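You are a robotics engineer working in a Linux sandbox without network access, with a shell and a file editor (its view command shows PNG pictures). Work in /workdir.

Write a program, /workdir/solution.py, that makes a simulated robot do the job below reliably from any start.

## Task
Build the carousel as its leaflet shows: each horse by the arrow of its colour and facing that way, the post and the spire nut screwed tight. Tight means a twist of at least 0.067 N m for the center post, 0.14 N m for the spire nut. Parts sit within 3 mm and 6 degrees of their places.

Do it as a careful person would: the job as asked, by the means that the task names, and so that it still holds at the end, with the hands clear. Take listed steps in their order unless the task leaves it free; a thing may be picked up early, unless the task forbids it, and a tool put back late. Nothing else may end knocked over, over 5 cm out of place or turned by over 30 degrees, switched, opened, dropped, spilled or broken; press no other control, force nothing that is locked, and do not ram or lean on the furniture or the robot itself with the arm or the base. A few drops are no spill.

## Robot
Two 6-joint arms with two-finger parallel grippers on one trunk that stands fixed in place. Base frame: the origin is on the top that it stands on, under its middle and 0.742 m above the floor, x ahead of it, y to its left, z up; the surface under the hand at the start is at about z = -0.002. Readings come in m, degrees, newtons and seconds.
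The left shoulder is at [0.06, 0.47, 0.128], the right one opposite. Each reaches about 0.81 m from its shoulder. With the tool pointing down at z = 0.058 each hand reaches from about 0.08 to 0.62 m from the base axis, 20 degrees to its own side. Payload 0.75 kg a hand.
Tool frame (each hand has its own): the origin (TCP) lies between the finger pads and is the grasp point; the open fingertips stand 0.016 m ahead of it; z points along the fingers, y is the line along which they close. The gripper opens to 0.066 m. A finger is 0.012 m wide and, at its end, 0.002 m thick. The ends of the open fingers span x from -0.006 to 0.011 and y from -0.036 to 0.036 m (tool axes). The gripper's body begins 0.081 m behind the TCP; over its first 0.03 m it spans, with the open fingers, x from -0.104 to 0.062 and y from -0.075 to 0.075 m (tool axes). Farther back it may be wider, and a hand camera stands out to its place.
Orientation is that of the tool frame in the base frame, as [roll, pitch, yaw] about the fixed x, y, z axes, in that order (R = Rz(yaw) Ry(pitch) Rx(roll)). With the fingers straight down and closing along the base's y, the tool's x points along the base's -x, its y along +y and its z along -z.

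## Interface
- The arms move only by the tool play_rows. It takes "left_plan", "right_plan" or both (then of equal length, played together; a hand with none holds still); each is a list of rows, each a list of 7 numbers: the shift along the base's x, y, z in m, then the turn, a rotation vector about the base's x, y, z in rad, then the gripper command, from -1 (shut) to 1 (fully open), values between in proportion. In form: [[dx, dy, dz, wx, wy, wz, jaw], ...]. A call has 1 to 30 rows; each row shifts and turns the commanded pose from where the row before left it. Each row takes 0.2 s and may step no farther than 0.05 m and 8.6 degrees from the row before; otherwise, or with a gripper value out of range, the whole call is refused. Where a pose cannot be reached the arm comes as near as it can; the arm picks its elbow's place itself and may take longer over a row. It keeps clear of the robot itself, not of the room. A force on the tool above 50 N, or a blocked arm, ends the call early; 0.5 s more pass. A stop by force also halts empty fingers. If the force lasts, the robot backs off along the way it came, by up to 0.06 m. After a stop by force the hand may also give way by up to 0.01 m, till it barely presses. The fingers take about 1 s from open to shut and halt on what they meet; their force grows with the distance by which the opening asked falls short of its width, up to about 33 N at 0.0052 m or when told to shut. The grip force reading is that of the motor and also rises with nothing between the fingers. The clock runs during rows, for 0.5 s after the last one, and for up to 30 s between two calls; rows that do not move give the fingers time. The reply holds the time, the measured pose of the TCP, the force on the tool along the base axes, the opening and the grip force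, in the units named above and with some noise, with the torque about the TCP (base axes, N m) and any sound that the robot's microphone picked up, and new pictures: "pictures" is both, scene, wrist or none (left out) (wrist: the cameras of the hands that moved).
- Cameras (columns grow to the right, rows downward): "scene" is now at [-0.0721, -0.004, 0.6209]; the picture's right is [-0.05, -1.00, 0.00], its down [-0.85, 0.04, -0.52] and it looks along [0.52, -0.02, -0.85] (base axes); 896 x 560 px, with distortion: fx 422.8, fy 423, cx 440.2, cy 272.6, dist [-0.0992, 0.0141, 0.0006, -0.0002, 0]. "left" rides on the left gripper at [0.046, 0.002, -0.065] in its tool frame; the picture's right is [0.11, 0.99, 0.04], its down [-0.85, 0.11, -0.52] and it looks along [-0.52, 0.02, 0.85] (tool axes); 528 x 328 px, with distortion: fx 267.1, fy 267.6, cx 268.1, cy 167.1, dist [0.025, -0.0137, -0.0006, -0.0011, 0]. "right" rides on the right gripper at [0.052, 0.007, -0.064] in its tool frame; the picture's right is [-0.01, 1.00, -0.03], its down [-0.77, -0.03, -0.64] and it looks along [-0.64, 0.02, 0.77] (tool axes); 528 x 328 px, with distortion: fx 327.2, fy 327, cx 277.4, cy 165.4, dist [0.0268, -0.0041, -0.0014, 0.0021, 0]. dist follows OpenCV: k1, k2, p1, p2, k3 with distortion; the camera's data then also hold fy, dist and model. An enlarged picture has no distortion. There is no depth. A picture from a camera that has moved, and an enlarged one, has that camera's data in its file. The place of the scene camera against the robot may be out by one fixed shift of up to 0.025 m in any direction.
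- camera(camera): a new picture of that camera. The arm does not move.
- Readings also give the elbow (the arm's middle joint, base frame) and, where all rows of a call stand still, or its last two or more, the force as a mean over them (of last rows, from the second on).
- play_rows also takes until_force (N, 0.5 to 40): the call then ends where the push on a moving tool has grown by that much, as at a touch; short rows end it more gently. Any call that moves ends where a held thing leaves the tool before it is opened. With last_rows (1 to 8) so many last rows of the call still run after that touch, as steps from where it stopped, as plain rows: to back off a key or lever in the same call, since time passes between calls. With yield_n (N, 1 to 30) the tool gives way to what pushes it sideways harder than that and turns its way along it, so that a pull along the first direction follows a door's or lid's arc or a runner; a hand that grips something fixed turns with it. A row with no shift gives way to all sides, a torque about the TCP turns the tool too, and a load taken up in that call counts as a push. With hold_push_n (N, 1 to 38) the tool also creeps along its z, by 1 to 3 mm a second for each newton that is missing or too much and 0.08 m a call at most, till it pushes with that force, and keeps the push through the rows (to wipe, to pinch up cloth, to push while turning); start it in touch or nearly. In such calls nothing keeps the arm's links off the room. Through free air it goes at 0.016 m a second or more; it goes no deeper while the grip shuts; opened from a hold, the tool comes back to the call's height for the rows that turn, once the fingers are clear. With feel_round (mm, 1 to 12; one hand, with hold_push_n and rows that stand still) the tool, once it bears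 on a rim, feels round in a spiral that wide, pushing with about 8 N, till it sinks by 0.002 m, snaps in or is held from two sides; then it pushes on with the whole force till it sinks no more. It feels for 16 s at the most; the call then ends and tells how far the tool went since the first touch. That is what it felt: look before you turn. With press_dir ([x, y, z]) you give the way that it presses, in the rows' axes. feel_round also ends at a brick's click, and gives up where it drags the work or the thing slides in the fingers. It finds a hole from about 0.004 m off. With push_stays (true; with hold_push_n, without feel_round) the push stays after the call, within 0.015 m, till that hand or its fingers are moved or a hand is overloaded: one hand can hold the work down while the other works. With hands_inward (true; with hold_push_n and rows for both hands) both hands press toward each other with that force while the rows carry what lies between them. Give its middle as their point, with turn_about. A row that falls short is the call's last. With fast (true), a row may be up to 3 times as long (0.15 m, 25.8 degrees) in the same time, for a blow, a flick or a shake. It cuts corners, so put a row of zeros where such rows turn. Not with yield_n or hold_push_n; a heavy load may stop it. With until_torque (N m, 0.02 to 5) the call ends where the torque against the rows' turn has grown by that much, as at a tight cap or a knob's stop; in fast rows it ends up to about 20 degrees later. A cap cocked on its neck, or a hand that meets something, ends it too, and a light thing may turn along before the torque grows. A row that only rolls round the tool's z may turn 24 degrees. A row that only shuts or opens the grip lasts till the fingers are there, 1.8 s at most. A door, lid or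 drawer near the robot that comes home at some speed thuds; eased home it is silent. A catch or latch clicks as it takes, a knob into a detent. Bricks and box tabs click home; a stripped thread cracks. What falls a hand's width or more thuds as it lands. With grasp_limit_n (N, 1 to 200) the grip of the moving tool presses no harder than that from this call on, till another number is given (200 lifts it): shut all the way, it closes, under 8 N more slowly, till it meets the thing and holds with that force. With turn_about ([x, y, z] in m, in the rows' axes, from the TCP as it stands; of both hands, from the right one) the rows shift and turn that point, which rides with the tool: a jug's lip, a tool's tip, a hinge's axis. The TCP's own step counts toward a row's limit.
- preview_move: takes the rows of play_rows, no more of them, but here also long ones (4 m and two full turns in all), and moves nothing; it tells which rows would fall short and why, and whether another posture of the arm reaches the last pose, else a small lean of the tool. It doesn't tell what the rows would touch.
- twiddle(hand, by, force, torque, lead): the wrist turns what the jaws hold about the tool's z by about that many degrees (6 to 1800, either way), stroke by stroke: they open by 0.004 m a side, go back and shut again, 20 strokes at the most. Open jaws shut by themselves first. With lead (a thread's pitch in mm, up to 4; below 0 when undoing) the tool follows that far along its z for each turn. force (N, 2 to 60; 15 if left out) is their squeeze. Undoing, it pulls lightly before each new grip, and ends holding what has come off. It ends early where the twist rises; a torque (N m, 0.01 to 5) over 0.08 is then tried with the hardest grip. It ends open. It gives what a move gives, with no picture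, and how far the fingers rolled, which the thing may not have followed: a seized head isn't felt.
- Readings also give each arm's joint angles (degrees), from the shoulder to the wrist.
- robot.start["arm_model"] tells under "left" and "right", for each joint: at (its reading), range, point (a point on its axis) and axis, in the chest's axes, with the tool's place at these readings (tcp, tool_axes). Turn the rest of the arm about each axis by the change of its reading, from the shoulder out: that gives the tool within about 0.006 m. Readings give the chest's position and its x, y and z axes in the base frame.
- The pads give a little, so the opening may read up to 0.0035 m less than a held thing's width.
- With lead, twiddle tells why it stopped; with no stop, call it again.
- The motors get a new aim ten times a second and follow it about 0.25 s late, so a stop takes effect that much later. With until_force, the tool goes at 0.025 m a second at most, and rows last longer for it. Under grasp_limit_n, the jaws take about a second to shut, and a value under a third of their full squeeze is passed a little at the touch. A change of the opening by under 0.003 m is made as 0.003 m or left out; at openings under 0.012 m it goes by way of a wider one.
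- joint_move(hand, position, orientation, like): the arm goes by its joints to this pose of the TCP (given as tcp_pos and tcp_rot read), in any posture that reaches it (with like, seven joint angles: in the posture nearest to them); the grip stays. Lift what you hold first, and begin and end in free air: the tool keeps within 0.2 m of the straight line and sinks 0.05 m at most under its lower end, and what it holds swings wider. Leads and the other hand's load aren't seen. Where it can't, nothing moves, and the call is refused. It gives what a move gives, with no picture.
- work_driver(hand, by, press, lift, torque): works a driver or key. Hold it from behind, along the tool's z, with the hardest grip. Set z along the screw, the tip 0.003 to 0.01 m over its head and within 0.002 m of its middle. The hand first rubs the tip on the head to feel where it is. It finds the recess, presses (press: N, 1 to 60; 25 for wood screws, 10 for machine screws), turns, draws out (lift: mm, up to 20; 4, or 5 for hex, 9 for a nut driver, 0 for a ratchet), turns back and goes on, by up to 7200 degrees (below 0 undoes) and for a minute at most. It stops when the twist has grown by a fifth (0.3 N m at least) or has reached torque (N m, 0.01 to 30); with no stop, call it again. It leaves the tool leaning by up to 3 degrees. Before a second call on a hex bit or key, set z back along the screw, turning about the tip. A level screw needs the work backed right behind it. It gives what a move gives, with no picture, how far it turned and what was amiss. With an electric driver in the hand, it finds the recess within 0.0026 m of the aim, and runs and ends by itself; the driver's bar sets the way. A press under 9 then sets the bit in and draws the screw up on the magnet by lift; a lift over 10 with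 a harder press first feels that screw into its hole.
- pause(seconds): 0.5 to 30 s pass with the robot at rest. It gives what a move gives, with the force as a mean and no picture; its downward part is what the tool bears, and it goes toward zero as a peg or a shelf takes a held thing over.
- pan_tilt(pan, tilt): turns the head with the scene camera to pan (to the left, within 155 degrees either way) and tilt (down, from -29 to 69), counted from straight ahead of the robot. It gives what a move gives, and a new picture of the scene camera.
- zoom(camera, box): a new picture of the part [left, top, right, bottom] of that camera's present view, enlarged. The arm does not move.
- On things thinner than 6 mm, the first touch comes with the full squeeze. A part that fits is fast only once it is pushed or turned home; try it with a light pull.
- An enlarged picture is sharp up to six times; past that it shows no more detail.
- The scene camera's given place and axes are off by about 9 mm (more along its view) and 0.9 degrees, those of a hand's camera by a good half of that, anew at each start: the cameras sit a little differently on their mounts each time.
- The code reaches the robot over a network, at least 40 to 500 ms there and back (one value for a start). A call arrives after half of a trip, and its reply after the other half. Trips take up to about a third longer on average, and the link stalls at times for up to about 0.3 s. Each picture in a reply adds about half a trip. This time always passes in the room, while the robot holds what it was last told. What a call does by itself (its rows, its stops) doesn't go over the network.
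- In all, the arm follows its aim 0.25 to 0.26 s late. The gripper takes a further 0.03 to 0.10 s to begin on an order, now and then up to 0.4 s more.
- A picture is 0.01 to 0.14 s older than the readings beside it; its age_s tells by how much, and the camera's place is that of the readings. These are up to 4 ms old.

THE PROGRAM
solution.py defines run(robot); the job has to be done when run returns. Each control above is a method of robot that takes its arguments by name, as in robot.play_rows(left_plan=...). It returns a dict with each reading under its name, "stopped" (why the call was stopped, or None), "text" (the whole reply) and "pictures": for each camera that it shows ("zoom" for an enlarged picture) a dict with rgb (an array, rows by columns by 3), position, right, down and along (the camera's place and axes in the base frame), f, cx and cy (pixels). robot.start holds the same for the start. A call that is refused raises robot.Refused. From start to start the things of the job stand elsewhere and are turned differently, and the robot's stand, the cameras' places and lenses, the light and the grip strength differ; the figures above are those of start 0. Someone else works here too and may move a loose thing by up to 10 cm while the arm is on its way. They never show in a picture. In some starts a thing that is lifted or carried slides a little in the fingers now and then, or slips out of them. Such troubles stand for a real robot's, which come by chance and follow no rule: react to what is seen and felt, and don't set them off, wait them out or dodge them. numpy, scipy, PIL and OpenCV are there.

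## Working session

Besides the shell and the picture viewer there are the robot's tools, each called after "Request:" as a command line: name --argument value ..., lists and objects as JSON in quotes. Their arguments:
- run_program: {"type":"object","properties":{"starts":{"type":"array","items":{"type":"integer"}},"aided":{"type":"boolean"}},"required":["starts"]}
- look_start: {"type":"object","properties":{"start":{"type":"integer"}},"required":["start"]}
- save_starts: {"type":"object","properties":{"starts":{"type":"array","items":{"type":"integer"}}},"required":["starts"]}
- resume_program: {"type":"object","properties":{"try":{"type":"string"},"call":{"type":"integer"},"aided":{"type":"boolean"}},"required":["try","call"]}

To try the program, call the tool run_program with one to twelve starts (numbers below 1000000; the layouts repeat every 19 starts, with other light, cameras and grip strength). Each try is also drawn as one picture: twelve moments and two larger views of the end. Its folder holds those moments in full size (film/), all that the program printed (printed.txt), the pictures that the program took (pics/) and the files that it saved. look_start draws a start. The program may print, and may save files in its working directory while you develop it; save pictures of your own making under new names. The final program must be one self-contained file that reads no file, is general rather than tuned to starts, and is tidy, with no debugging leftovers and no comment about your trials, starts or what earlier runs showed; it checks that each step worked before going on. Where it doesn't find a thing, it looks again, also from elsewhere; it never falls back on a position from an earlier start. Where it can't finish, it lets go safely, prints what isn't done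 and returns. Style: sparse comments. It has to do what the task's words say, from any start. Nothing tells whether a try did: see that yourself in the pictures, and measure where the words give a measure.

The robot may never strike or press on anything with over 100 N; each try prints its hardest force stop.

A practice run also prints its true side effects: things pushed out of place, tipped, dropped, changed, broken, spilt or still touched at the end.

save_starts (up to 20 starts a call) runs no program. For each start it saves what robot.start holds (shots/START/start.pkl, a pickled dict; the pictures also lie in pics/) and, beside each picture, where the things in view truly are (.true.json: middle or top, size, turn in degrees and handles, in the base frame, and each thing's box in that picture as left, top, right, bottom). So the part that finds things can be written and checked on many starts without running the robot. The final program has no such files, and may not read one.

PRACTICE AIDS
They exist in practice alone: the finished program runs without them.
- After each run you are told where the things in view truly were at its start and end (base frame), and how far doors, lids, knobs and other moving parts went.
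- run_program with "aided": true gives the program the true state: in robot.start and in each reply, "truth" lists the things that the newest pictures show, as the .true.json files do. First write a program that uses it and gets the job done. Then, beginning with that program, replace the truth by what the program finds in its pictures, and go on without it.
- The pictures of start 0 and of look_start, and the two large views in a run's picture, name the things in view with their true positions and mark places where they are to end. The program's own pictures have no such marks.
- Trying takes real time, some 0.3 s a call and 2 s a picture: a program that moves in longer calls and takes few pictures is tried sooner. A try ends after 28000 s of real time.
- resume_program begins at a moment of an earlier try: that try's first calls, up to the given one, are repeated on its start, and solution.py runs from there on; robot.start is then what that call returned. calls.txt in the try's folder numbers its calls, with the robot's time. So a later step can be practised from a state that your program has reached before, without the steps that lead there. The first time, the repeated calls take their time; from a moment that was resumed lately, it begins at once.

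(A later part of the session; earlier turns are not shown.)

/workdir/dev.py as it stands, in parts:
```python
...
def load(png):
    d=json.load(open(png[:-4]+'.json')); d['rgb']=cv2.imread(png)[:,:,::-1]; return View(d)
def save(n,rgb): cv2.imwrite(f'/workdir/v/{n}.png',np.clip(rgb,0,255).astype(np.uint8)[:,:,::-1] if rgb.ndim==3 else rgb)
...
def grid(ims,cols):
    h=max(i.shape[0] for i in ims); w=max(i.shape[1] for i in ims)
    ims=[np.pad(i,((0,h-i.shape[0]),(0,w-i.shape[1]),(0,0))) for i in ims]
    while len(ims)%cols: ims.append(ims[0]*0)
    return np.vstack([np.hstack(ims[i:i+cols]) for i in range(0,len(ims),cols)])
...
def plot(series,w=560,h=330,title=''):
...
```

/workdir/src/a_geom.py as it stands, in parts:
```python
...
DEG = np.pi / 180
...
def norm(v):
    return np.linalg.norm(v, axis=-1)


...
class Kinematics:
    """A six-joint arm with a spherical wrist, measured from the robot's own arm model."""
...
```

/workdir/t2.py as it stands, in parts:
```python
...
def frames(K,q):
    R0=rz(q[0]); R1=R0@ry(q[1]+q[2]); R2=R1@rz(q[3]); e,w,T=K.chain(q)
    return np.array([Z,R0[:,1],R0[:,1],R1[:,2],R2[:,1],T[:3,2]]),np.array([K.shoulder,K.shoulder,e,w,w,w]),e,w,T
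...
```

```bash
cd /workdir && cat src/x_simple.py dev.py t2.py; cat e.py
```

```text
import pickle
np.set_printoptions(precision=2,suppress=True,linewidth=200)
LOG=[]
class SArm:
    def __init__(s,robot,side):
        s.robot,s.side=robot,side; s.K=Kinematics(robot.start,side)
        s.q=s.K.joints(robot.start,side); s.qc=s.q.copy(); s.C=s.K.fk(s.q); s.jaw=1.
        s.mount=inv(s.C)@View(robot.start['pictures'][side]).T
    def play(s,poses,**k):
        rows=[]
        for T in poses:
            d=offset(s.C,T); n=int(max(norm(d[:3])/.045,norm(d[3:])/(8*DEG)))+1
            rows+=[list(map(float,d/n))+[s.jaw]]*n; s.C=T
            q=s.K.ik(T,s.qc,0)
            if q is not None: s.qc=q
        for i in range(0,len(rows),30):
            r=s.robot.play_rows(**{s.side+'_plan':rows[i:i+30]},**k)
            if r['stopped']: print('STOP',r['stopped'])
        s.q=s.K.joints(r,s.side); s.r=r
        return r
    def goto(s,T,**k):
        q=s.K.ik(T)
        if q is None: print('unreachable'); return None
        n=int(np.abs(q-s.qc).max()/(7*DEG))+1
        return s.play([s.K.fk(s.qc+(q-s.qc)*t) for t in list(np.linspace(0,1,n+1)[1:])+[1,1]],**k)
    def look(s,P,az,el,d):
        a=-(heading(az)*np.cos(el)+Z*np.sin(el)); r=unit(np.cross(Z,a))
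        return s.goto(pose(np.column_stack([r,np.cross(a,r),a]),np.array(P)-a*d)@inv(s.mount))
def shot(robot,cam,box=None,tag=None):
    r=robot.camera(camera=cam) if box is None else robot.zoom(camera=cam,box=box)
    LOG.append((tag,cam,box,r)); return r
def down(p,yaw=0): return pose(rz(yaw)@ry(np.pi),p)
import glob,pickle,json,sys,os,time
for _f in sorted(glob.glob('/workdir/src/[a-w]_*.py')): exec(compile(open(_f).read(),_f,'exec'))
np.set_printoptions(precision=2,suppress=True,linewidth=200)
def load(png):
    d=json.load(open(png[:-4]+'.json')); d['rgb']=cv2.imread(png)[:,:,::-1]; return View(d)
def save(n,rgb): cv2.imwrite(f'/workdir/v/{n}.png',np.clip(rgb,0,255).astype(np.uint8)[:,:,::-1] if rgb.ndim==3 else rgb)
def rundir(n=None,s="*"):
    return sorted(glob.glob('/workdir/runs/*'))[-1] if n is None else glob.glob(f'/workdir/runs/{int(n):03d}_start{s}')[0]
def ortho(v,o,ex,ey,xr,yr,k=5,grid=10):
    xs=np.arange(xr[0]*k,xr[1]*k)/k; ys=np.arange(yr[1]*k,yr[0]*k,-1)/k
    P=np.array(o)+MM*(xs[None,:,None]*ex+ys[:,None,None]*ey)
    im=v.sample(v.project(P)).astype(np.uint8).copy(); o=im.copy()
    for i,x in enumerate(xs):
        if x%grid==0: cv2.line(o,(i,0),(i,9999),(0,255,255)); cv2.putText(im,'%d'%x,(i+2,10),0,.35,(255,255,0))
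    for i,y in enumerate(ys):
        if y%grid==0: cv2.line(o,(0,i),(9999,i),(0,255,255)); cv2.putText(im,'%d'%y,(0,i-2),0,.35,(255,255,0))
    return (im*.75+o*.25).astype(np.uint8)
def grid(ims,cols):
    h=max(i.shape[0] for i in ims); w=max(i.shape[1] for i in ims)
    ims=[np.pad(i,((0,h-i.shape[0]),(0,w-i.shape[1]),(0,0))) for i in ims]
    while len(ims)%cols: ims.append(ims[0]*0)
    return np.vstack([np.hstack(ims[i:i+cols]) for i in range(0,len(ims),cols)])
def draw(fit,k=1.5,crop=False,size=420):
    out=[]
    for s in fit.sights:
        px=s.view.project(apply(fit.T,s.P)); o=np.zeros(2); kk=k; sz=tuple((s.view.size*k).astype(int))
        if crop and len(px)>3:
            c=(px.min(0)+px.max(0))/2; w=np.ptp(px,axis=0).max()*1.25+10; kk=size/w; o=c-w/2; sz=(size,size)
        im=cv2.warpAffine(s.view.rgb,np.array([[kk,0,-o[0]*kk],[0,kk,-o[1]*kk]]),sz,flags=cv2.INTER_CUBIC)
        w=getattr(s,'weight',np.zeros(len(px)))
        for p,a in zip((px-o)*kk,w): cv2.circle(im,tuple(np.round(p*16).astype(int)),14,(0,255,0) if a>.5 else (255,0,255),-1,cv2.LINE_AA,4)
        cv2.putText(im,'%.2f n%d'%(w.mean() if len(w) else 0,len(w)),(3,14),0,.5,(255,255,0))
        out.append(im)
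    return out
def view_of(r): return View(list(r['pictures'].values())[0])
def plot(series,w=560,h=330,title=''):
    im=np.full((h,w,3),255,np.uint8); A=np.vstack([np.c_[x,y] for x,y in series]); lo,hi=A.min(0),A.max(0)+1e-9
    for k,(x,y) in enumerate(series):
        p=((np.c_[x,y]-lo)/(hi-lo)*[w-20,-(h-40)]+[10,h-15]).astype(np.int32); c=[(0,0,255),(255,0,0),(0,150,0),(200,0,200),(0,150,150),(150,150,0)][k%6]
        cv2.polylines(im,[p],False,c,1,cv2.LINE_AA)
        for a in p: cv2.circle(im,tuple(map(int,a)),2,c,-1)
    cv2.putText(im,'%s x %.2f..%.2f y %.2f..%.2f'%(title,lo[0],hi[0],lo[1],hi[1]),(5,15),0,.45,(0,0,0))
    return im
from dev import *
def frames(K,q):
    R0=rz(q[0]); R1=R0@ry(q[1]+q[2]); R2=R1@rz(q[3]); e,w,T=K.chain(q)
    return np.array([Z,R0[:,1],R0[:,1],R1[:,2],R2[:,1],T[:3,2]]),np.array([K.shoulder,K.shoulder,e,w,w,w]),e,w,T
def grav(K,q):
    A,P,e,w,T=frames(K,q)
    ms=[(.8,K.shoulder+.7*(e-K.shoulder),2),(.75,e+.55*(w-e),3),(.8,w+.1*T[:3,2]-.01*T[:3,0],6)]
    return np.array([sum(A[j]@np.cross(c-P[j],-9.8*m*Z) for m,c,n in ms if j<n) for j in range(6)])
for run in (0,16):
    st,B,out=pickle.load(open(f'cal{run}.pkl','rb'))
    Ks={s:Kinematics(st,s) for s in ('left','right')}
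    D=[]
    for cam,tag,r,told,T,info,sh in out:
        if cam=='scene': continue
        K=Ks[cam]; q=K.ik(told@inv(inv(K.fk(K.joints(st,cam)))@View(st["pictures"][cam]).told),None,-3*DEG); D.append((cam,q,inv(K.fk(q))@told,inv(told)@T,grav(K,q),tag[1]-q))
    M={s:[d[2] for d in D if d[0]==s] for s in Ks}
    for name,sg in [('off',[3,1e-4,1e-4,1e-4,1e-4]),('off+grav',[3,1,1e-4,1e-4,1e-4]),('+signgrav',[3,1,1,1e-4,1e-4]),('+lag',[3,1,1,1,1e-4]),('+gain',[3,1,1,1,2])]:
        def res(x,show=False):
            Bt=nudged(B,x[:6]*[1,1,1,0,0,1]); o=[]
            for cam,q,m,CB,g,lag in D:
                p=x[7:].reshape(2,6,6)[int(cam=='right')]
                C=Ks[cam].fk(q+p[1]+p[2]*g+p[3]*np.tanh(g/.05)+p[4]*np.tanh(lag/.002)+p[5]*(q-[0,0,1.5,0,1.5,0]))@nudged(m,p[0])
                o.append(offset(Bt,C@pose(CB[:3,:3],CB[:3,3]*(1+x[6]))))
            o=np.array(o)/np.r_[[MM]*3,[DEG]*3]
            if show: return o
            pr=np.r_[[.005]*3,[.01]*3,np.repeat(sg,6)*DEG]
            return np.r_[(o/[.5,.5,.5,.15,.15,.1]).ravel(),x[7:]/np.tile(pr,2),x[3:5]]
        x=np.zeros(79)
        for it in range(3):
            r0=res(x); J=np.array([(res(x+1e-6*e)-r0)/1e-6 for e in np.eye(79)]).T; x-=np.linalg.lstsq(J,r0,rcond=None)[0]
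        o=res(x,1); print(run,name,o[:24].std(0),o[24:].std(0),'B',x[:3]*1e3,'s %.4f'%(1+x[6]))
        if name in('off+grav','+gain'):
            p=x[7:].reshape(2,6,6)/DEG; p[:,0,:3]*=DEG*1e3; print(np.hstack(p)[:3 if name=='off+grav' else 6])
def run(robot):
    L=SArm(robot,'left')
    T0=down([.3,.03,.16],1.0)
    L.goto(T0); q0=L.qc.copy()
    def go(tag,Ts):
        r=L.play(Ts); LOG.append((tag,L.qc.copy(),L.q.copy(),r))
    for i in range(8): go('still',[T0])
    for i in range(12): go('tinyroll',[T0@pose(rz((i%2)*.002))])
    for i in range(12): go('roll',[T0@pose(rz((i%2)*.03))])
    for i in range(10): go('updown',[shifted(T0,Z*h) for h in (.01,.02,.02,.015,.01,.005,0,0)])
    b=np.array([.35,1.7,.8,.5,.5,.4])*DEG
    for i in range(10): go('dither1',[L.K.fk(q0+b*a*(-1)**k) for k,a in enumerate(np.linspace(2.5,0,14))])
    for i in range(10): go('dither2',[L.K.fk(q0+b*a*(-1)**k) for k,a in enumerate(np.linspace(1.5,0,12)) for _ in range(2)])
    for i in range(24): go('x.2',[shifted(T0,X*.0002*i)])
    for i in range(20):
        q1=L.K.ik(shifted(T0,Y*.0003*i)); go('dith y.3',[L.K.fk(q1+b*a*(-1)**k) for k,a in enumerate(np.linspace(2.,0,12))])
    pickle.dump(LOG,open('log.pkl','wb'))
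```

View /workdir/start0/pics/000_scene.png

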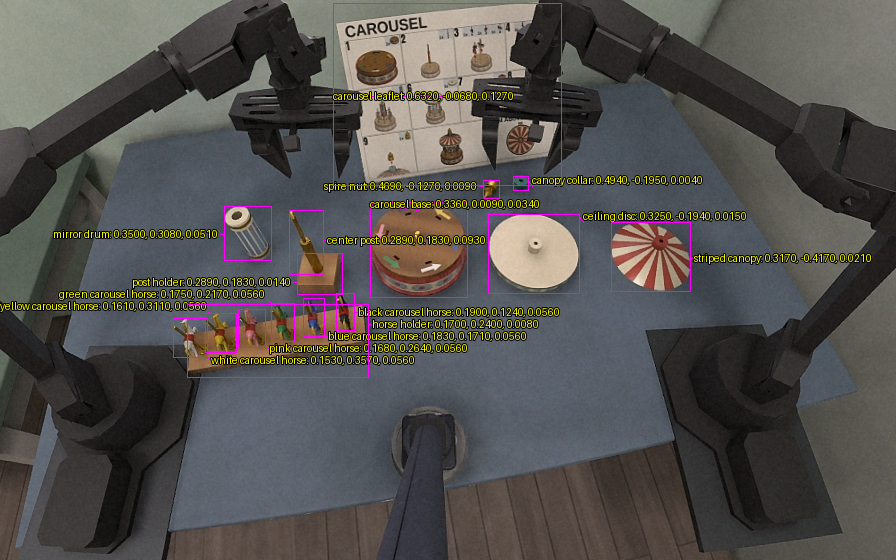

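```bash
cd /workdir && cat shots/0/pics/*scene*.true.json | head -c 5000; ls runs/002_start12/pics runs/004_start0/pics; cat t.py; cat mont.py
```

```text
{"time_s": 0.0, "things": [{"name": "carousel base", "centre": [0.336, 0.009, 0.034], "size": [0.164, 0.18, 0.072], "yaw": -102.0, "tilt": 0, "foot_top_z": [-0.002, 0.071], "box": [370, 202, 467, 297]}, {"name": "white carousel horse", "centre": [0.153, 0.357, 0.056], "size": [0.056, 0.014, 0.1], "yaw": 9.0, "tilt": 0, "foot_top_z": [0.007, 0.106], "box": [173, 318, 207, 357]}, {"name": "blue carousel horse", "centre": [0.183, 0.171, 0.056], "size": [0.056, 0.014, 0.1], "yaw": 9.0, "tilt": 0, "foot_top_z": [0.007, 0.106], "box": [303, 298, 324, 336]}, {"name": "yellow carousel horse", "centre": [0.161, 0.311, 0.056], "size": [0.056, 0.014, 0.1], "yaw": 9.0, "tilt": 0, "foot_top_z": [0.007, 0.106], "box": [205, 313, 236, 352]}, {"name": "black carousel horse", "centre": [0.19, 0.124, 0.056], "size": [0.056, 0.014, 0.1], "yaw": 9.0, "tilt": 0, "foot_top_z": [0.007, 0.106], "box": [336, 293, 354, 330]}, {"name": "pink carousel horse", "centre": [0.168, 0.264, 0.056], "size": [0.056, 0.014, 0.1], "yaw": 9.0, "tilt": 0, "foot_top_z": [0.007, 0.106], "box": [238, 309, 265, 347]}, {"name": "green carousel horse", "centre": [0.175, 0.217, 0.056], "size": [0.056, 0.014, 0.1], "yaw": 9.0, "tilt": 0, "foot_top_z": [0.007, 0.106], "box": [271, 303, 294, 341]}, {"name": "mirror drum", "centre": [0.35, 0.308, 0.051], "size": [0.04, 0.04, 0.106], "yaw": -136.0, "tilt": 0, "foot_top_z": [-0.002, 0.104], "box": [224, 206, 271, 260]}, {"name": "ceiling disc", "centre": [0.325, -0.194, 0.015], "size": [0.159, 0.159, 0.035], "yaw": -78.0, "tilt": 0, "foot_top_z": [-0.002, 0.033], "box": [488, 214, 579, 293]}, {"name": "striped canopy", "centre":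 [0.317, -0.417, 0.021], "size": [0.149, 0.149, 0.045], "yaw": 33.0, "tilt": 0, "foot_top_z": [-0.002, 0.043], "box": [611, 222, 690, 291]}, {"name": "canopy collar", "centre": [0.494, -0.195, 0.004], "size": [0.031, 0.031, 0.013], "yaw": 9.0, "tilt": 0, "foot_top_z": [-0.002, 0.011], "box": [513, 176, 528, 190]}, {"name": "center post", "centre": [0.289, 0.183, 0.093], "size": [0.017, 0.017, 0.177], "yaw": 150.0, "tilt": 0, "foot_top_z": [0.004, 0.182], "box": [289, 210, 323, 274]}, {"name": "spire nut", "centre": [0.469, -0.127, 0.009], "size": [0.024, 0.024, 0.038], "yaw": 145.0, "tilt": 99, "foot_top_z": [-0.006, 0.024], "box": [483, 180, 499, 198]}, {"name": "post holder", "centre": [0.289, 0.183, 0.014], "size": [0.063, 0.063, 0.031], "yaw": -92.0, "tilt": 0, "foot_top_z": [-0.002, 0.03], "box": [297, 253, 342, 294]}, {"name": "horse holder", "centre": [0.17, 0.24, 0.008], "size": [0.283, 0.063, 0.019], "yaw": -81.0, "tilt": 0, "foot_top_z": [-0.002, 0.017], "box": [187, 304, 368, 377]}, {"name": "carousel leaflet", "centre": [0.632, -0.068, 0.127], "size": [0.409, 0.188, 0.258], "yaw": -80.0, "tilt": 0, "foot_top_z": [-0.002, 0.257], "box": [333, 3, 561, 185]}]}runs/002_start12/pics:
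000_left.json
000_left.png
000_right.json
000_right.png
000_scene.json
000_scene.png
001_zoom.json
001_zoom.png
002_zoom.json
002_zoom.png
003_zoom.json
003_zoom.png
004_zoom.json
004_zoom.png
005_zoom.json
005_zoom.png
006_zoom.json
006_zoom.png
007_zoom.json
007_zoom.png
008_zoom.json
008_zoom.png
009_zoom.json
009_zoom.png
011_zoom.json
011_zoom.png
012_zoom.json
012_zoom.png
013_zoom.json
013_zoom.png
014_zoom.json
014_zoom.png

runs/004_start0/pics:
000_left.json
000_left.png
000_right.json
000_right.png
000_scene.json
000_scene.png
002_scene.json
002_scene.png
003_scene.json
003_scene.png
004_scene.json
004_scene.png
005_scene.json
005_scene.png
006_scene.json
006_scene.png
010_zoom.json
010_zoom.png
011_zoom.json
011_zoom.png
013_zoom.json
013_zoom.png
014_zoom.json
014_zoom.png
017_zoom.json
017_zoom.png
018_zoom.json
018_zoom.png
021_zoom.json
021_zoom.png
exec(open('t2.py').read().split('for run in')[0])
P={(0,'left'):([0.34,-0.04,1.03,0.5,0.76,1.15],[0,-0.02,-0.22,-0.25,0.04,-0.83]),(0,'right'):([-0.69,-0.17,1.05,3.27,-0.7,5.79],[0,-0.02,-0.28,-0.2,-0.05,-0.11]),
(16,'left'):([1.79,-0.77,0.44,-3.46,4.12,-3.4],[0,0.05,-0.1,-0.24,-0.37,-0.16]),(16,'right'):([1.14,0.04,2.41,-1.46,0.22,-1.12],[0,-0.05,-0.62,-0.38,0.19,-0.09])}
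for run in (0,16):
    st,B,out=pickle.load(open(f'cal{run}.pkl','rb'))
    for side in ('left','right'):
        K=Kinematics(st,side); q0=K.joints(st,side); m=inv(K.fk(q0))@View(st["pictures"][side]).told
        D=[(o[1][1],K.ik(o[3]@inv(m),None,-3*DEG)) for o in out if o[0]==side]
        qc,q=np.array(D).transpose(1,0,2); s=np.sign(np.diff(qc,axis=0))*np.array([.2,1.1,.5,.3,.25,.25])*DEG
        for k in (0,1):
            o,g=P[run,side]; tr=lambda q:K.fk(q+k*DEG*(o+g*grav(K,q)))
            e=np.array([offset(nudged(tr(q0),offset(K.fk(q0),K.fk(a))),tr(b+c)) for a,b,c in zip(qc[1:],q[1:],s)])/np.r_[[MM]*3,[DEG]*3]
            print(run,side,k,e.mean(0),e.std(0),np.diff(e,axis=0).std(0))
import sys,cv2,numpy as np
out,cols,w=sys.argv[1],int(sys.argv[2]),int(sys.argv[3])
ims=[]
for f in sys.argv[4:]:
    i=cv2.imread(f); h=int(w*0.625)
    s=min(w/i.shape[1],h/i.shape[0])
    j=cv2.resize(i,None,fx=s,fy=s,interpolation=cv2.INTER_AREA if s<1 else cv2.INTER_CUBIC)
    c=np.zeros((h,w,3),np.uint8); c[:j.shape[0],:j.shape[1]]=j[:h,:w]
    cv2.putText(c,f.split('/')[-1][:-4],(3,14),0,0.5,(0,255,255),1)
    ims.append(c)
while len(ims)%cols: ims.append(ims[0]*0)
cv2.imwrite(out,np.vstack([np.hstack(ims[i:i+cols]) for i in range(0,len(ims),cols)]))
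```

```bash
cd /workdir && python3 mont.py v/a.png 3 620 runs/002_start12/pics/0{01,02,03,04,05,06,07,08,09,11,12,13}_zoom.png; ls runs; cat runs/005_start0/calls.txt | head -20
```

```text
002_start12
003_start0
004_start0
005_start0
005_start16
006_start10
006_start3
007_start10
1 1.0 s play_rows
2 4.2 s play_rows
3 5.1 s play_rows
4 7.9 s play_rows
5 8.0 s camera
6 8.1 s zoom
7 13.6 s play_rows
8 13.6 s camera
9 15.2 s play_rows
10 15.3 s camera
11 16.7 s play_rows
12 16.8 s camera
13 19.4 s play_rows
14 19.4 s camera
15 22.1 s play_rows
16 22.1 s camera
17 23.5 s play_rows
18 23.6 s camera
19 25.0 s play_rows
20 25.1 s camera
```

View /workdir/v/a.png

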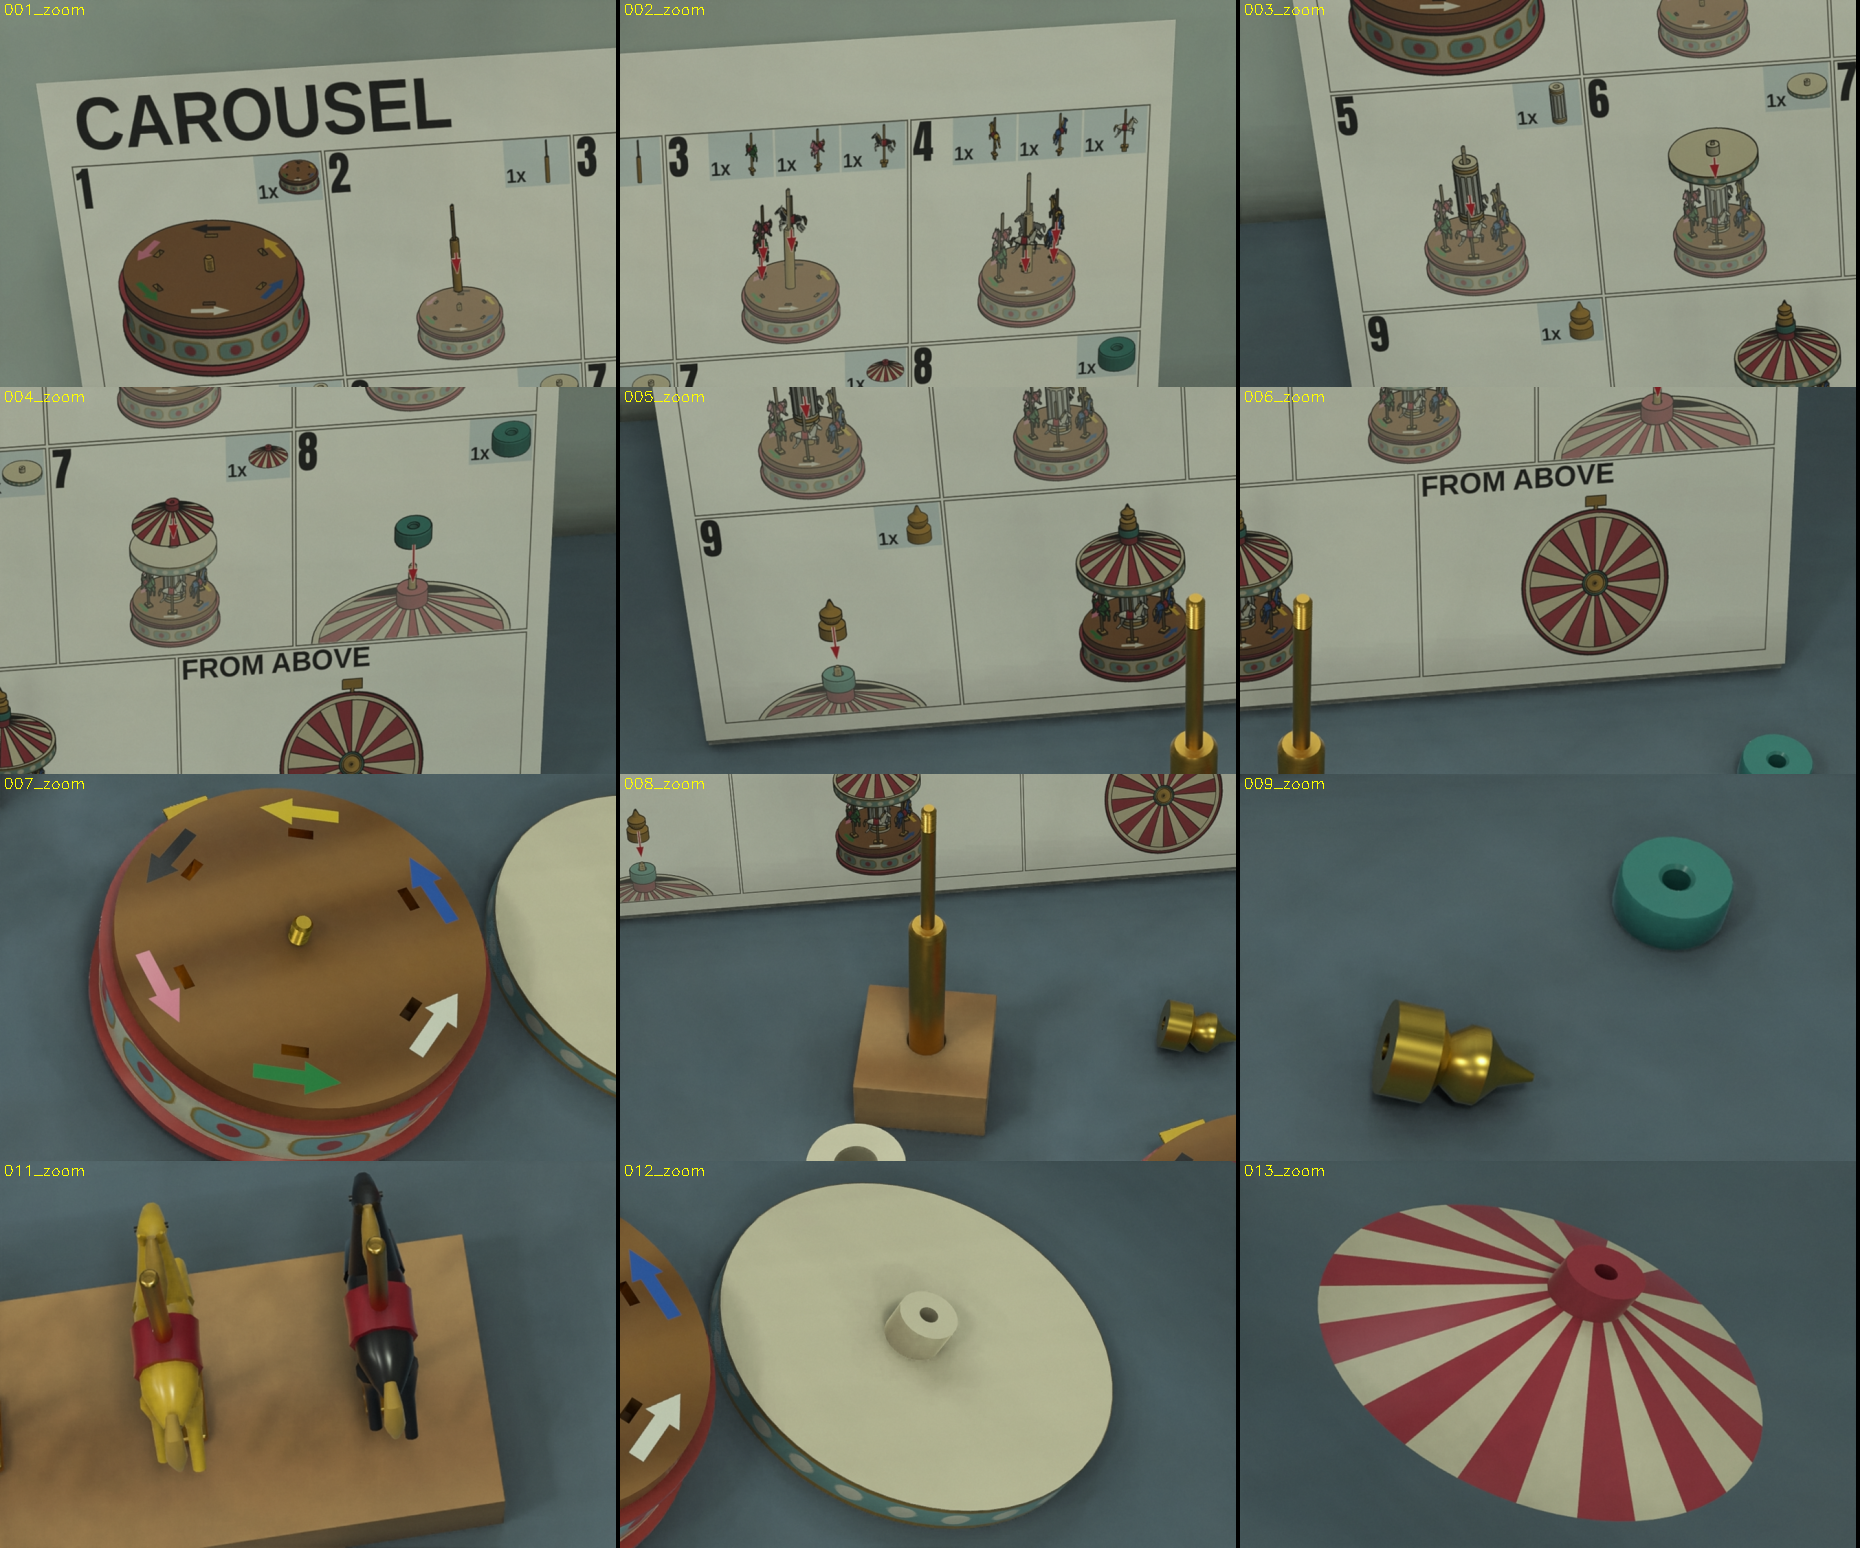

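```bash
cd /workdir && cat > t.py <<'E'
exec(open('t2.py').read().split('for run in')[0])
for d,s in (('006_start3',3),('006_start10',10),('007_start10',10)):
    L=pickle.load(open(f'runs/{d}/log.pkl','rb')); st=pickle.load(open(f'shots/{s}/start.pkl','rb')); K=Kinematics(st,'left')
    A=[];B=[]
    for e in L:
        tag,qc,q,r=e[:4]
        ax,P,el,w,T=frames(K,q)
        tau=np.array([ax[j]@(np.cross(T[:3,3]-P[j],r['left_force'])+r['left_torque']) for j in range(6)])
        A.append((qc-q)/DEG);B.append(tau)
    A=np.array(A);B=np.array(B)
    print(d,len(A))
    for j in range(6):
        p=np.polyfit(A[:,j],B[:,j],1); print(j,'Nm/deg %.2f off %.2f res %.3f sd %.3f'%(*p,(B[:,j]-np.polyval(p,A[:,j])).std(),B[:,j].std()))
    if s==3: save('a',grid([plot([(np.arange(len(A)),A[:,j]),(np.arange(len(A)),B[:,j]/B[:,j].std()*-A[:,j].std())],title=str(j)) for j in range(6)],3))
print(r['text'])
for s in range(19):
    th={}
    for f in glob.glob(f'shots/{s}/pics/*.true.json')+glob.glob(f'shots/{s+19}/pics/*.true.json'):
        for t in json.load(open(f))['things']: th[t['name']]=t
    o='%2d '%s
    for n in ('carousel base','center post','horse holder','mirror drum','ceiling disc','striped canopy','canopy collar','spire nut'):
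        if n in th:
            c=np.array(th[n]['centre'][:2]); o+=' %s %2.0f/%2.0f'%(n.split()[1][:4],100*norm(c-[.06,.47]),100*norm(c-[.06,-.47]))
    print(o,'s%.2f'%(th['carousel base']['size'][0]/.16))
E
python3 t.py
```

```text
006_start3 275
0 Nm/deg -1.40 off 0.64 res 0.293 sd 0.310
1 Nm/deg -0.41 off -0.38 res 1.725 sd 1.741
2 Nm/deg -1.78 off 2.91 res 3.280 sd 3.315
3 Nm/deg -0.17 off -0.20 res 0.133 sd 0.135
4 Nm/deg -3.30 off -4.57 res 2.023 sd 2.139
5 Nm/deg -0.03 off 0.01 res 0.029 sd 0.029
006_start10 275
0 Nm/deg -1.58 off 0.74 res 0.282 sd 0.308
1 Nm/deg -0.19 off 0.26 res 1.832 sd 1.836
2 Nm/deg -5.18 off 0.68 res 3.114 sd 3.542
3 Nm/deg -0.04 off -0.04 res 0.116 sd 0.116
4 Nm/deg -2.13 off -0.05 res 2.238 sd 2.282
5 Nm/deg 0.01 off -0.01 res 0.028 sd 0.028
007_start10 106
0 Nm/deg -0.49 off 0.40 res 0.300 sd 0.322
1 Nm/deg -0.02 off 1.10 res 2.074 sd 2.075
2 Nm/deg -1.92 off 3.06 res 3.307 sd 3.805
3 Nm/deg 0.08 off 0.08 res 0.137 sd 0.138
4 Nm/deg 1.87 off 3.33 res 2.138 sd 2.370
5 Nm/deg -0.06 off 0.02 res 0.033 sd 0.034
time_s: 271.4
left_tcp_pos: [0.2999, 0.036, 0.1566]
left_tcp_rot: [179.3, 1.8, -123.1]
left_force: [3.4, -4.1, 2.5]
left_torque: [0.17, 0.16, -0.01]
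left_finger_gap: 0.066
left_finger_force: 0.0
left_joint angles: [61.6, 29.8, 0.0, 60.6, -1.2, 91.0, 118.5]
left_elbow: [0.1561, 0.2931, 0.359]
right_tcp_pos: [0.3329, -0.1193, 0.2283]
right_tcp_rot: [-179.4, -0.6, -180.0]
right_force: [-1.9, -1.1, -1.4]
right_torque: [0.13, -0.26, -0.02]
right_finger_gap: 0.066
right_finger_force: 0.0
right_joint angles: [52.0, 18.0, 0.0, 65.8, 0.2, 97.1, 52.0]
right_elbow: [0.1519, -0.352, 0.3951]
left joints allow a turn about the tool's z of: [290.0, -50.0]
chest position: [-0.0001, 0.0, 0.128]
chest axes: [[1.0, 0.0, 0.0], [0.0, 1.0, 0.0], [0.0, 0.0, 1.0]]
head pan, tilt: [-5.9, 60.3]
 0  base 54/55 post 37/69 hold 25/72 drum 33/83 disc 72/38 cano 92/26 coll 79/51 nut 72/53 s1.02
 1  base 54/55 post 39/70 hold 32/63 drum 42/75 disc 71/31 cano 88/41 coll 74/45 nut 54/72 s1.03
 2  base 60/42 post 40/60 hold 29/66 drum 50/61 disc 77/26 cano 101/19 coll 71/42 nut 67/47 s1.00
 3  base 48/57 post 34/78 hold 24/80 drum 55/67 disc 83/41 cano 71/24 coll 60/64 nut 66/57 s0.96
 4  base 49/48 post 43/64 hold 25/70 drum 33/69 disc 93/29 cano 68/32 coll 81/42 nut 65/48 s1.02
 5  base 58/50 post 53/68 hold 33/71 drum 72/44 disc 97/20 cano 71/26 coll 83/23 nut 70/38 s0.99
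 6  base 55/52 post 41/68 hold 25/77 drum 41/53 disc 70/34 cano 102/47 coll 87/29 nut 66/57 s0.99
 7  base 53/55 post 42/69 hold 24/75 drum 48/49 disc 69/40 cano 76/19 coll 82/26 nut 63/58 s0.99
 8  base 60/45 post 47/59 hold 26/70 drum 49/65 disc 80/25 cano 99/27 coll 85/33 nut 75/45 s1.02
 9  base 63/44 post 51/64 hold 33/65 drum 36/82 disc 93/39 cano 79/29 coll 78/42 nut 60/63 s0.99
10  base 53/50 post 38/71 hold 25/73 drum 37/95 disc 95/22 cano 67/29 coll 60/57 nut 65/42 s0.93
11  base 61/44 post 58/58 hold 29/65 drum 75/48 disc 102/25 cano 76/27 coll 88/45 nut 83/37 s1.05
12  base 64/41 post 58/61 drum 49/57 disc 82/30 cano 108/43 coll 78/54 nut 70/53 s1.01
13  base 61/39 post 50/61 hold 36/63 drum 60/56 disc 106/25 cano 76/19 coll 80/34 nut 75/31 s1.02
14  base 56/41 post 61/34 hold 85/20 drum 69/25 disc 37/64 cano 37/87 coll 26/68 nut 40/54 s0.97
15  base 64/41 post 44/58 hold 27/68 drum 46/63 disc 81/19 cano 107/20 coll 84/32 nut 86/38 s1.02
16  base 51/46 post 46/64 hold 24/71 drum 26/77 disc 71/26 cano 95/32 coll 69/41 nut 64/51 s0.92
17  base 47/54 post 36/77 hold 24/81 drum 48/66 disc 66/33 cano 89/18 coll 78/38 nut 66/58 s0.93
18  base 49/57 post 32/72 hold 27/70 drum 41/72 disc 64/41 cano 74/20 coll 82/26 nut 57/67 s0.97
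```

View /workdir/v/a.png

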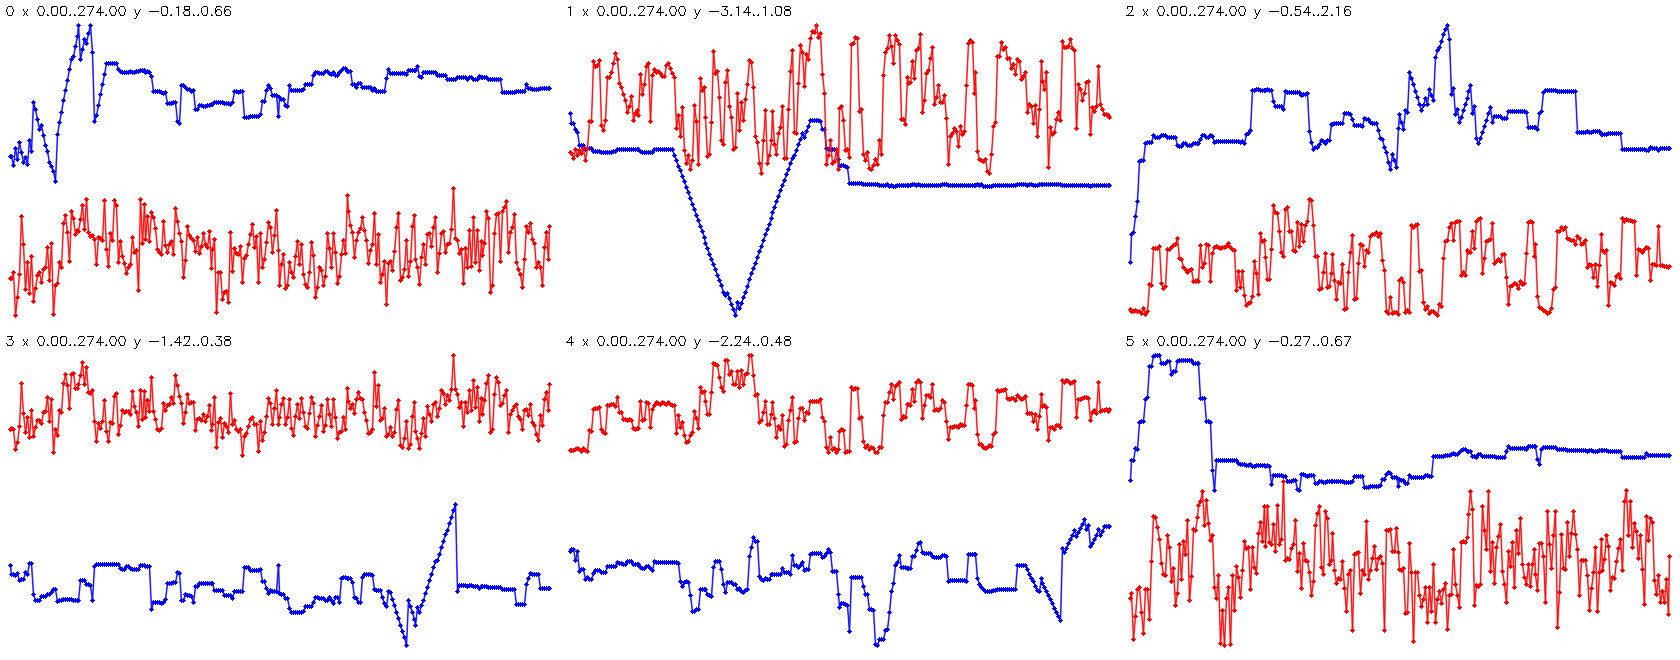

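```bash
cd /workdir && python3 - <<'E'
from dev import *
st=pickle.load(open('shots/0/start.pkl','rb'))
print(st['arm_model']['left']); print([k for k in st])
L=pickle.load(open('runs/005_start0/log.pkl','rb'))
print(type(L),len(L))
for e in (L if isinstance(L,list) else L[-1]):
    if e[2] is not None or e[1]=='scene':
        p=list(e[3]['pictures'].values())[0]; print(e[1],e[2],{k:v for k,v in p.items() if k!='rgb'})
K=Kinematics(st,'left'); print(K.bend/DEG,K.upper,K.fore,K.hand,K.shoulder*1000)
E
ls -la --time-style=full-iso runs/005_start0 runs/005_start16 runs/007_start10 | head -50
```

```text
{'at': [51.09, 12.9, 0.0, 72.19, 0.02, 95.79, 50.97], 'range': [[-175.0, 175.0], [-104.0, 70.0], [0.0, 0.0], [2.0, 178.0], [-175.0, 175.0], [-105.0, 126.0], [-175.0, 175.0]], 'point': [[0.06, 0.47, -0.048], [0.06, 0.47, 0.0], [0.06, 0.47, 0.0], [0.1385, 0.3727, 0.2792], [0.2637, 0.2177, 0.2963], [0.3263, 0.1402, 0.3049], [0.3252, 0.1414, 0.2001]], 'axis': [[0.0, 0.0, -1.0], [0.7781, 0.6281, 0.0], [0.0, 0.0, 0.0], [0.7781, 0.6281, 0.0], [-0.6258, 0.7752, -0.0856], [0.7781, 0.6281, -0.0003], [0.0099, -0.0117, 0.9999]], 'slides': [False, False, False, False, False, False, False], 'tcp': [0.3244, 0.1425, 0.1051], 'tool_axes': [[-1.0, 0.0012, 0.0091], [0.0013, 0.9999, 0.0117], [-0.0091, 0.0117, -0.9999]]}
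['stopped', 'text', 'time_s', 'left_tcp_pos', 'left_tcp_rot', 'left_force', 'left_torque', 'left_finger_gap', 'left_finger_force', 'left_joint angles', 'left_elbow', 'right_tcp_pos', 'right_tcp_rot', 'right_force', 'right_torque', 'right_finger_gap', 'right_finger_force', 'right_joint angles', 'right_elbow', 'chest position', 'chest axes', 'head pan, tilt', 'pictures', 'arm_model']
<class 'list'> 55
scene None {'position': array([-0.07, -0.  ,  0.62]), 'right': array([-0.05, -1.  ,  0.  ]), 'down': array([-0.85,  0.04, -0.52]), 'along': array([ 0.52, -0.02, -0.85]), 'f': 422.8, 'cx': 440.2, 'cy': 272.6, 'fy': 423.0, 'dist': array([-0.1 ,  0.01,  0.  , -0.  ,  0.  ]), 'model': 'radial', 'age_s': 0.027}
scene [340, 184, 500, 304] {'position': array([-0.07, -0.  ,  0.62]), 'right': array([-0.05, -1.  ,  0.  ]), 'down': array([-0.85,  0.04, -0.52]), 'along': array([ 0.52, -0.02, -0.85]), 'f': 1966.6, 'cx': 543.3, 'cy': 416.3, 'age_s': 0.046}
scene [101, 40, 541, 340] {'position': array([-0.07, -0.  ,  0.62]), 'right': array([-0.05, -1.  ,  0.  ]), 'down': array([-0.85,  0.04, -0.52]), 'along': array([ 0.52, -0.02, -0.85]), 'f': 722.3, 'cx': 679.0, 'cy': 440.1, 'age_s': 0.019}
scene [101, 40, 541, 340] {'position': array([-0.07, -0.  ,  0.62]), 'right': array([-0.05, -1.  ,  0.  ]), 'down': array([-0.85,  0.04, -0.52]), 'along': array([ 0.52, -0.02, -0.85]), 'f': 722.3, 'cx': 679.0, 'cy': 440.1, 'age_s': 0.027}
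scene [101, 40, 541, 340] {'position': array([-0.07, -0.  ,  0.62]), 'right': array([-0.05, -1.  ,  0.  ]), 'down': array([-0.85,  0.04, -0.52]), 'along': array([ 0.52, -0.02, -0.85]), 'f': 722.3, 'cx': 679.0, 'cy': 440.1, 'age_s': 0.041}
scene [101, 40, 541, 340] {'position': array([-0.07, -0.  ,  0.62]), 'right': array([-0.05, -1.  ,  0.  ]), 'down': array([-0.85,  0.04, -0.52]), 'along': array([ 0.52, -0.02, -0.85]), 'f': 722.3, 'cx': 679.0, 'cy': 440.1, 'age_s': 0.019}
11.2215358249979 0.3059120461832126 0.299975965703921 0.19982227103103398 [ 60. 470. 128.]
runs/005_start0:
total 37256
drwxr-xr-x  4 agent agent     4096 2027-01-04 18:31:26.614573515 +0000 .
drwxr-xr-x 10 agent agent     4096 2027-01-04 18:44:08.522539299 +0000 ..
-rw-r--r--  1 agent agent     2158 1970-01-01 00:00:00.000000000 +0000 calls.txt
drwxr-xr-x  2 agent agent     4096 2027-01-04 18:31:26.594573516 +0000 film
-rw-r--r--  1 agent agent  1391447 1970-01-01 00:00:00.000000000 +0000 film.png
-rw-r--r--  1 agent agent 36722588 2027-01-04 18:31:21.078573764 +0000 log.pkl
drwxr-xr-x  2 agent agent     4096 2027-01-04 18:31:18.740677505 +0000 pics
-rw-r--r--  1 agent agent        0 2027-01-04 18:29:45.154578072 +0000 printed.txt
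-rw-r--r--  1 agent agent    10669 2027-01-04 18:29:44.860470422 +0000 solution.py

runs/005_start16:
total 37236
drwxr-xr-x  4 agent agent     4096 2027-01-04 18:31:51.190572412 +0000 .
drwxr-xr-x 10 agent agent     4096 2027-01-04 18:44:08.522539299 +0000 ..
-rw-r--r--  1 agent agent     2190 1970-01-01 00:00:00.000000000 +0000 calls.txt
drwxr-xr-x  2 agent agent     4096 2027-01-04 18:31:51.162572413 +0000 film
-rw-r--r--  1 agent agent  1370418 1970-01-01 00:00:00.000000000 +0000 film.png
-rw-r--r--  1 agent agent 36724069 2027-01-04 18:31:44.982572691 +0000 log.pkl
drwxr-xr-x  2 agent agent     4096 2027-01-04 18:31:42.485711644 +0000 pics
-rw-r--r--  1 agent agent        0 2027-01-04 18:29:49.958223205 +0000 printed.txt
-rw-r--r--  1 agent agent    10669 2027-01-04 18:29:48.641462716 +0000 solution.py

runs/007_start10:
total 1744
drwxr-xr-x  4 agent agent    4096 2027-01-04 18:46:25.850533132 +0000 .
drwxr-xr-x 10 agent agent    4096 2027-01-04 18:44:08.522539299 +0000 ..
-rw-r--r--  1 agent agent    2187 1970-01-01 00:00:00.000000000 +0000 calls.txt
drwxr-xr-x  2 agent agent    4096 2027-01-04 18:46:25.834533132 +0000 film
-rw-r--r--  1 agent agent 1279597 1970-01-01 00:00:00.000000000 +0000 film.png
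-rw-r--r--  1 agent agent  467746 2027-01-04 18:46:18.670533454 +0000 log.pkl
drwxr-xr-x  2 agent agent    4096 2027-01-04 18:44:08.858780589 +0000 pics
-rw-r--r--  1 agent agent       0 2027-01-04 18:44:08.824658619 +0000 printed.txt
-rw-r--r--  1 agent agent    9982 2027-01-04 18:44:08.530418848 +0000 solution.py
```

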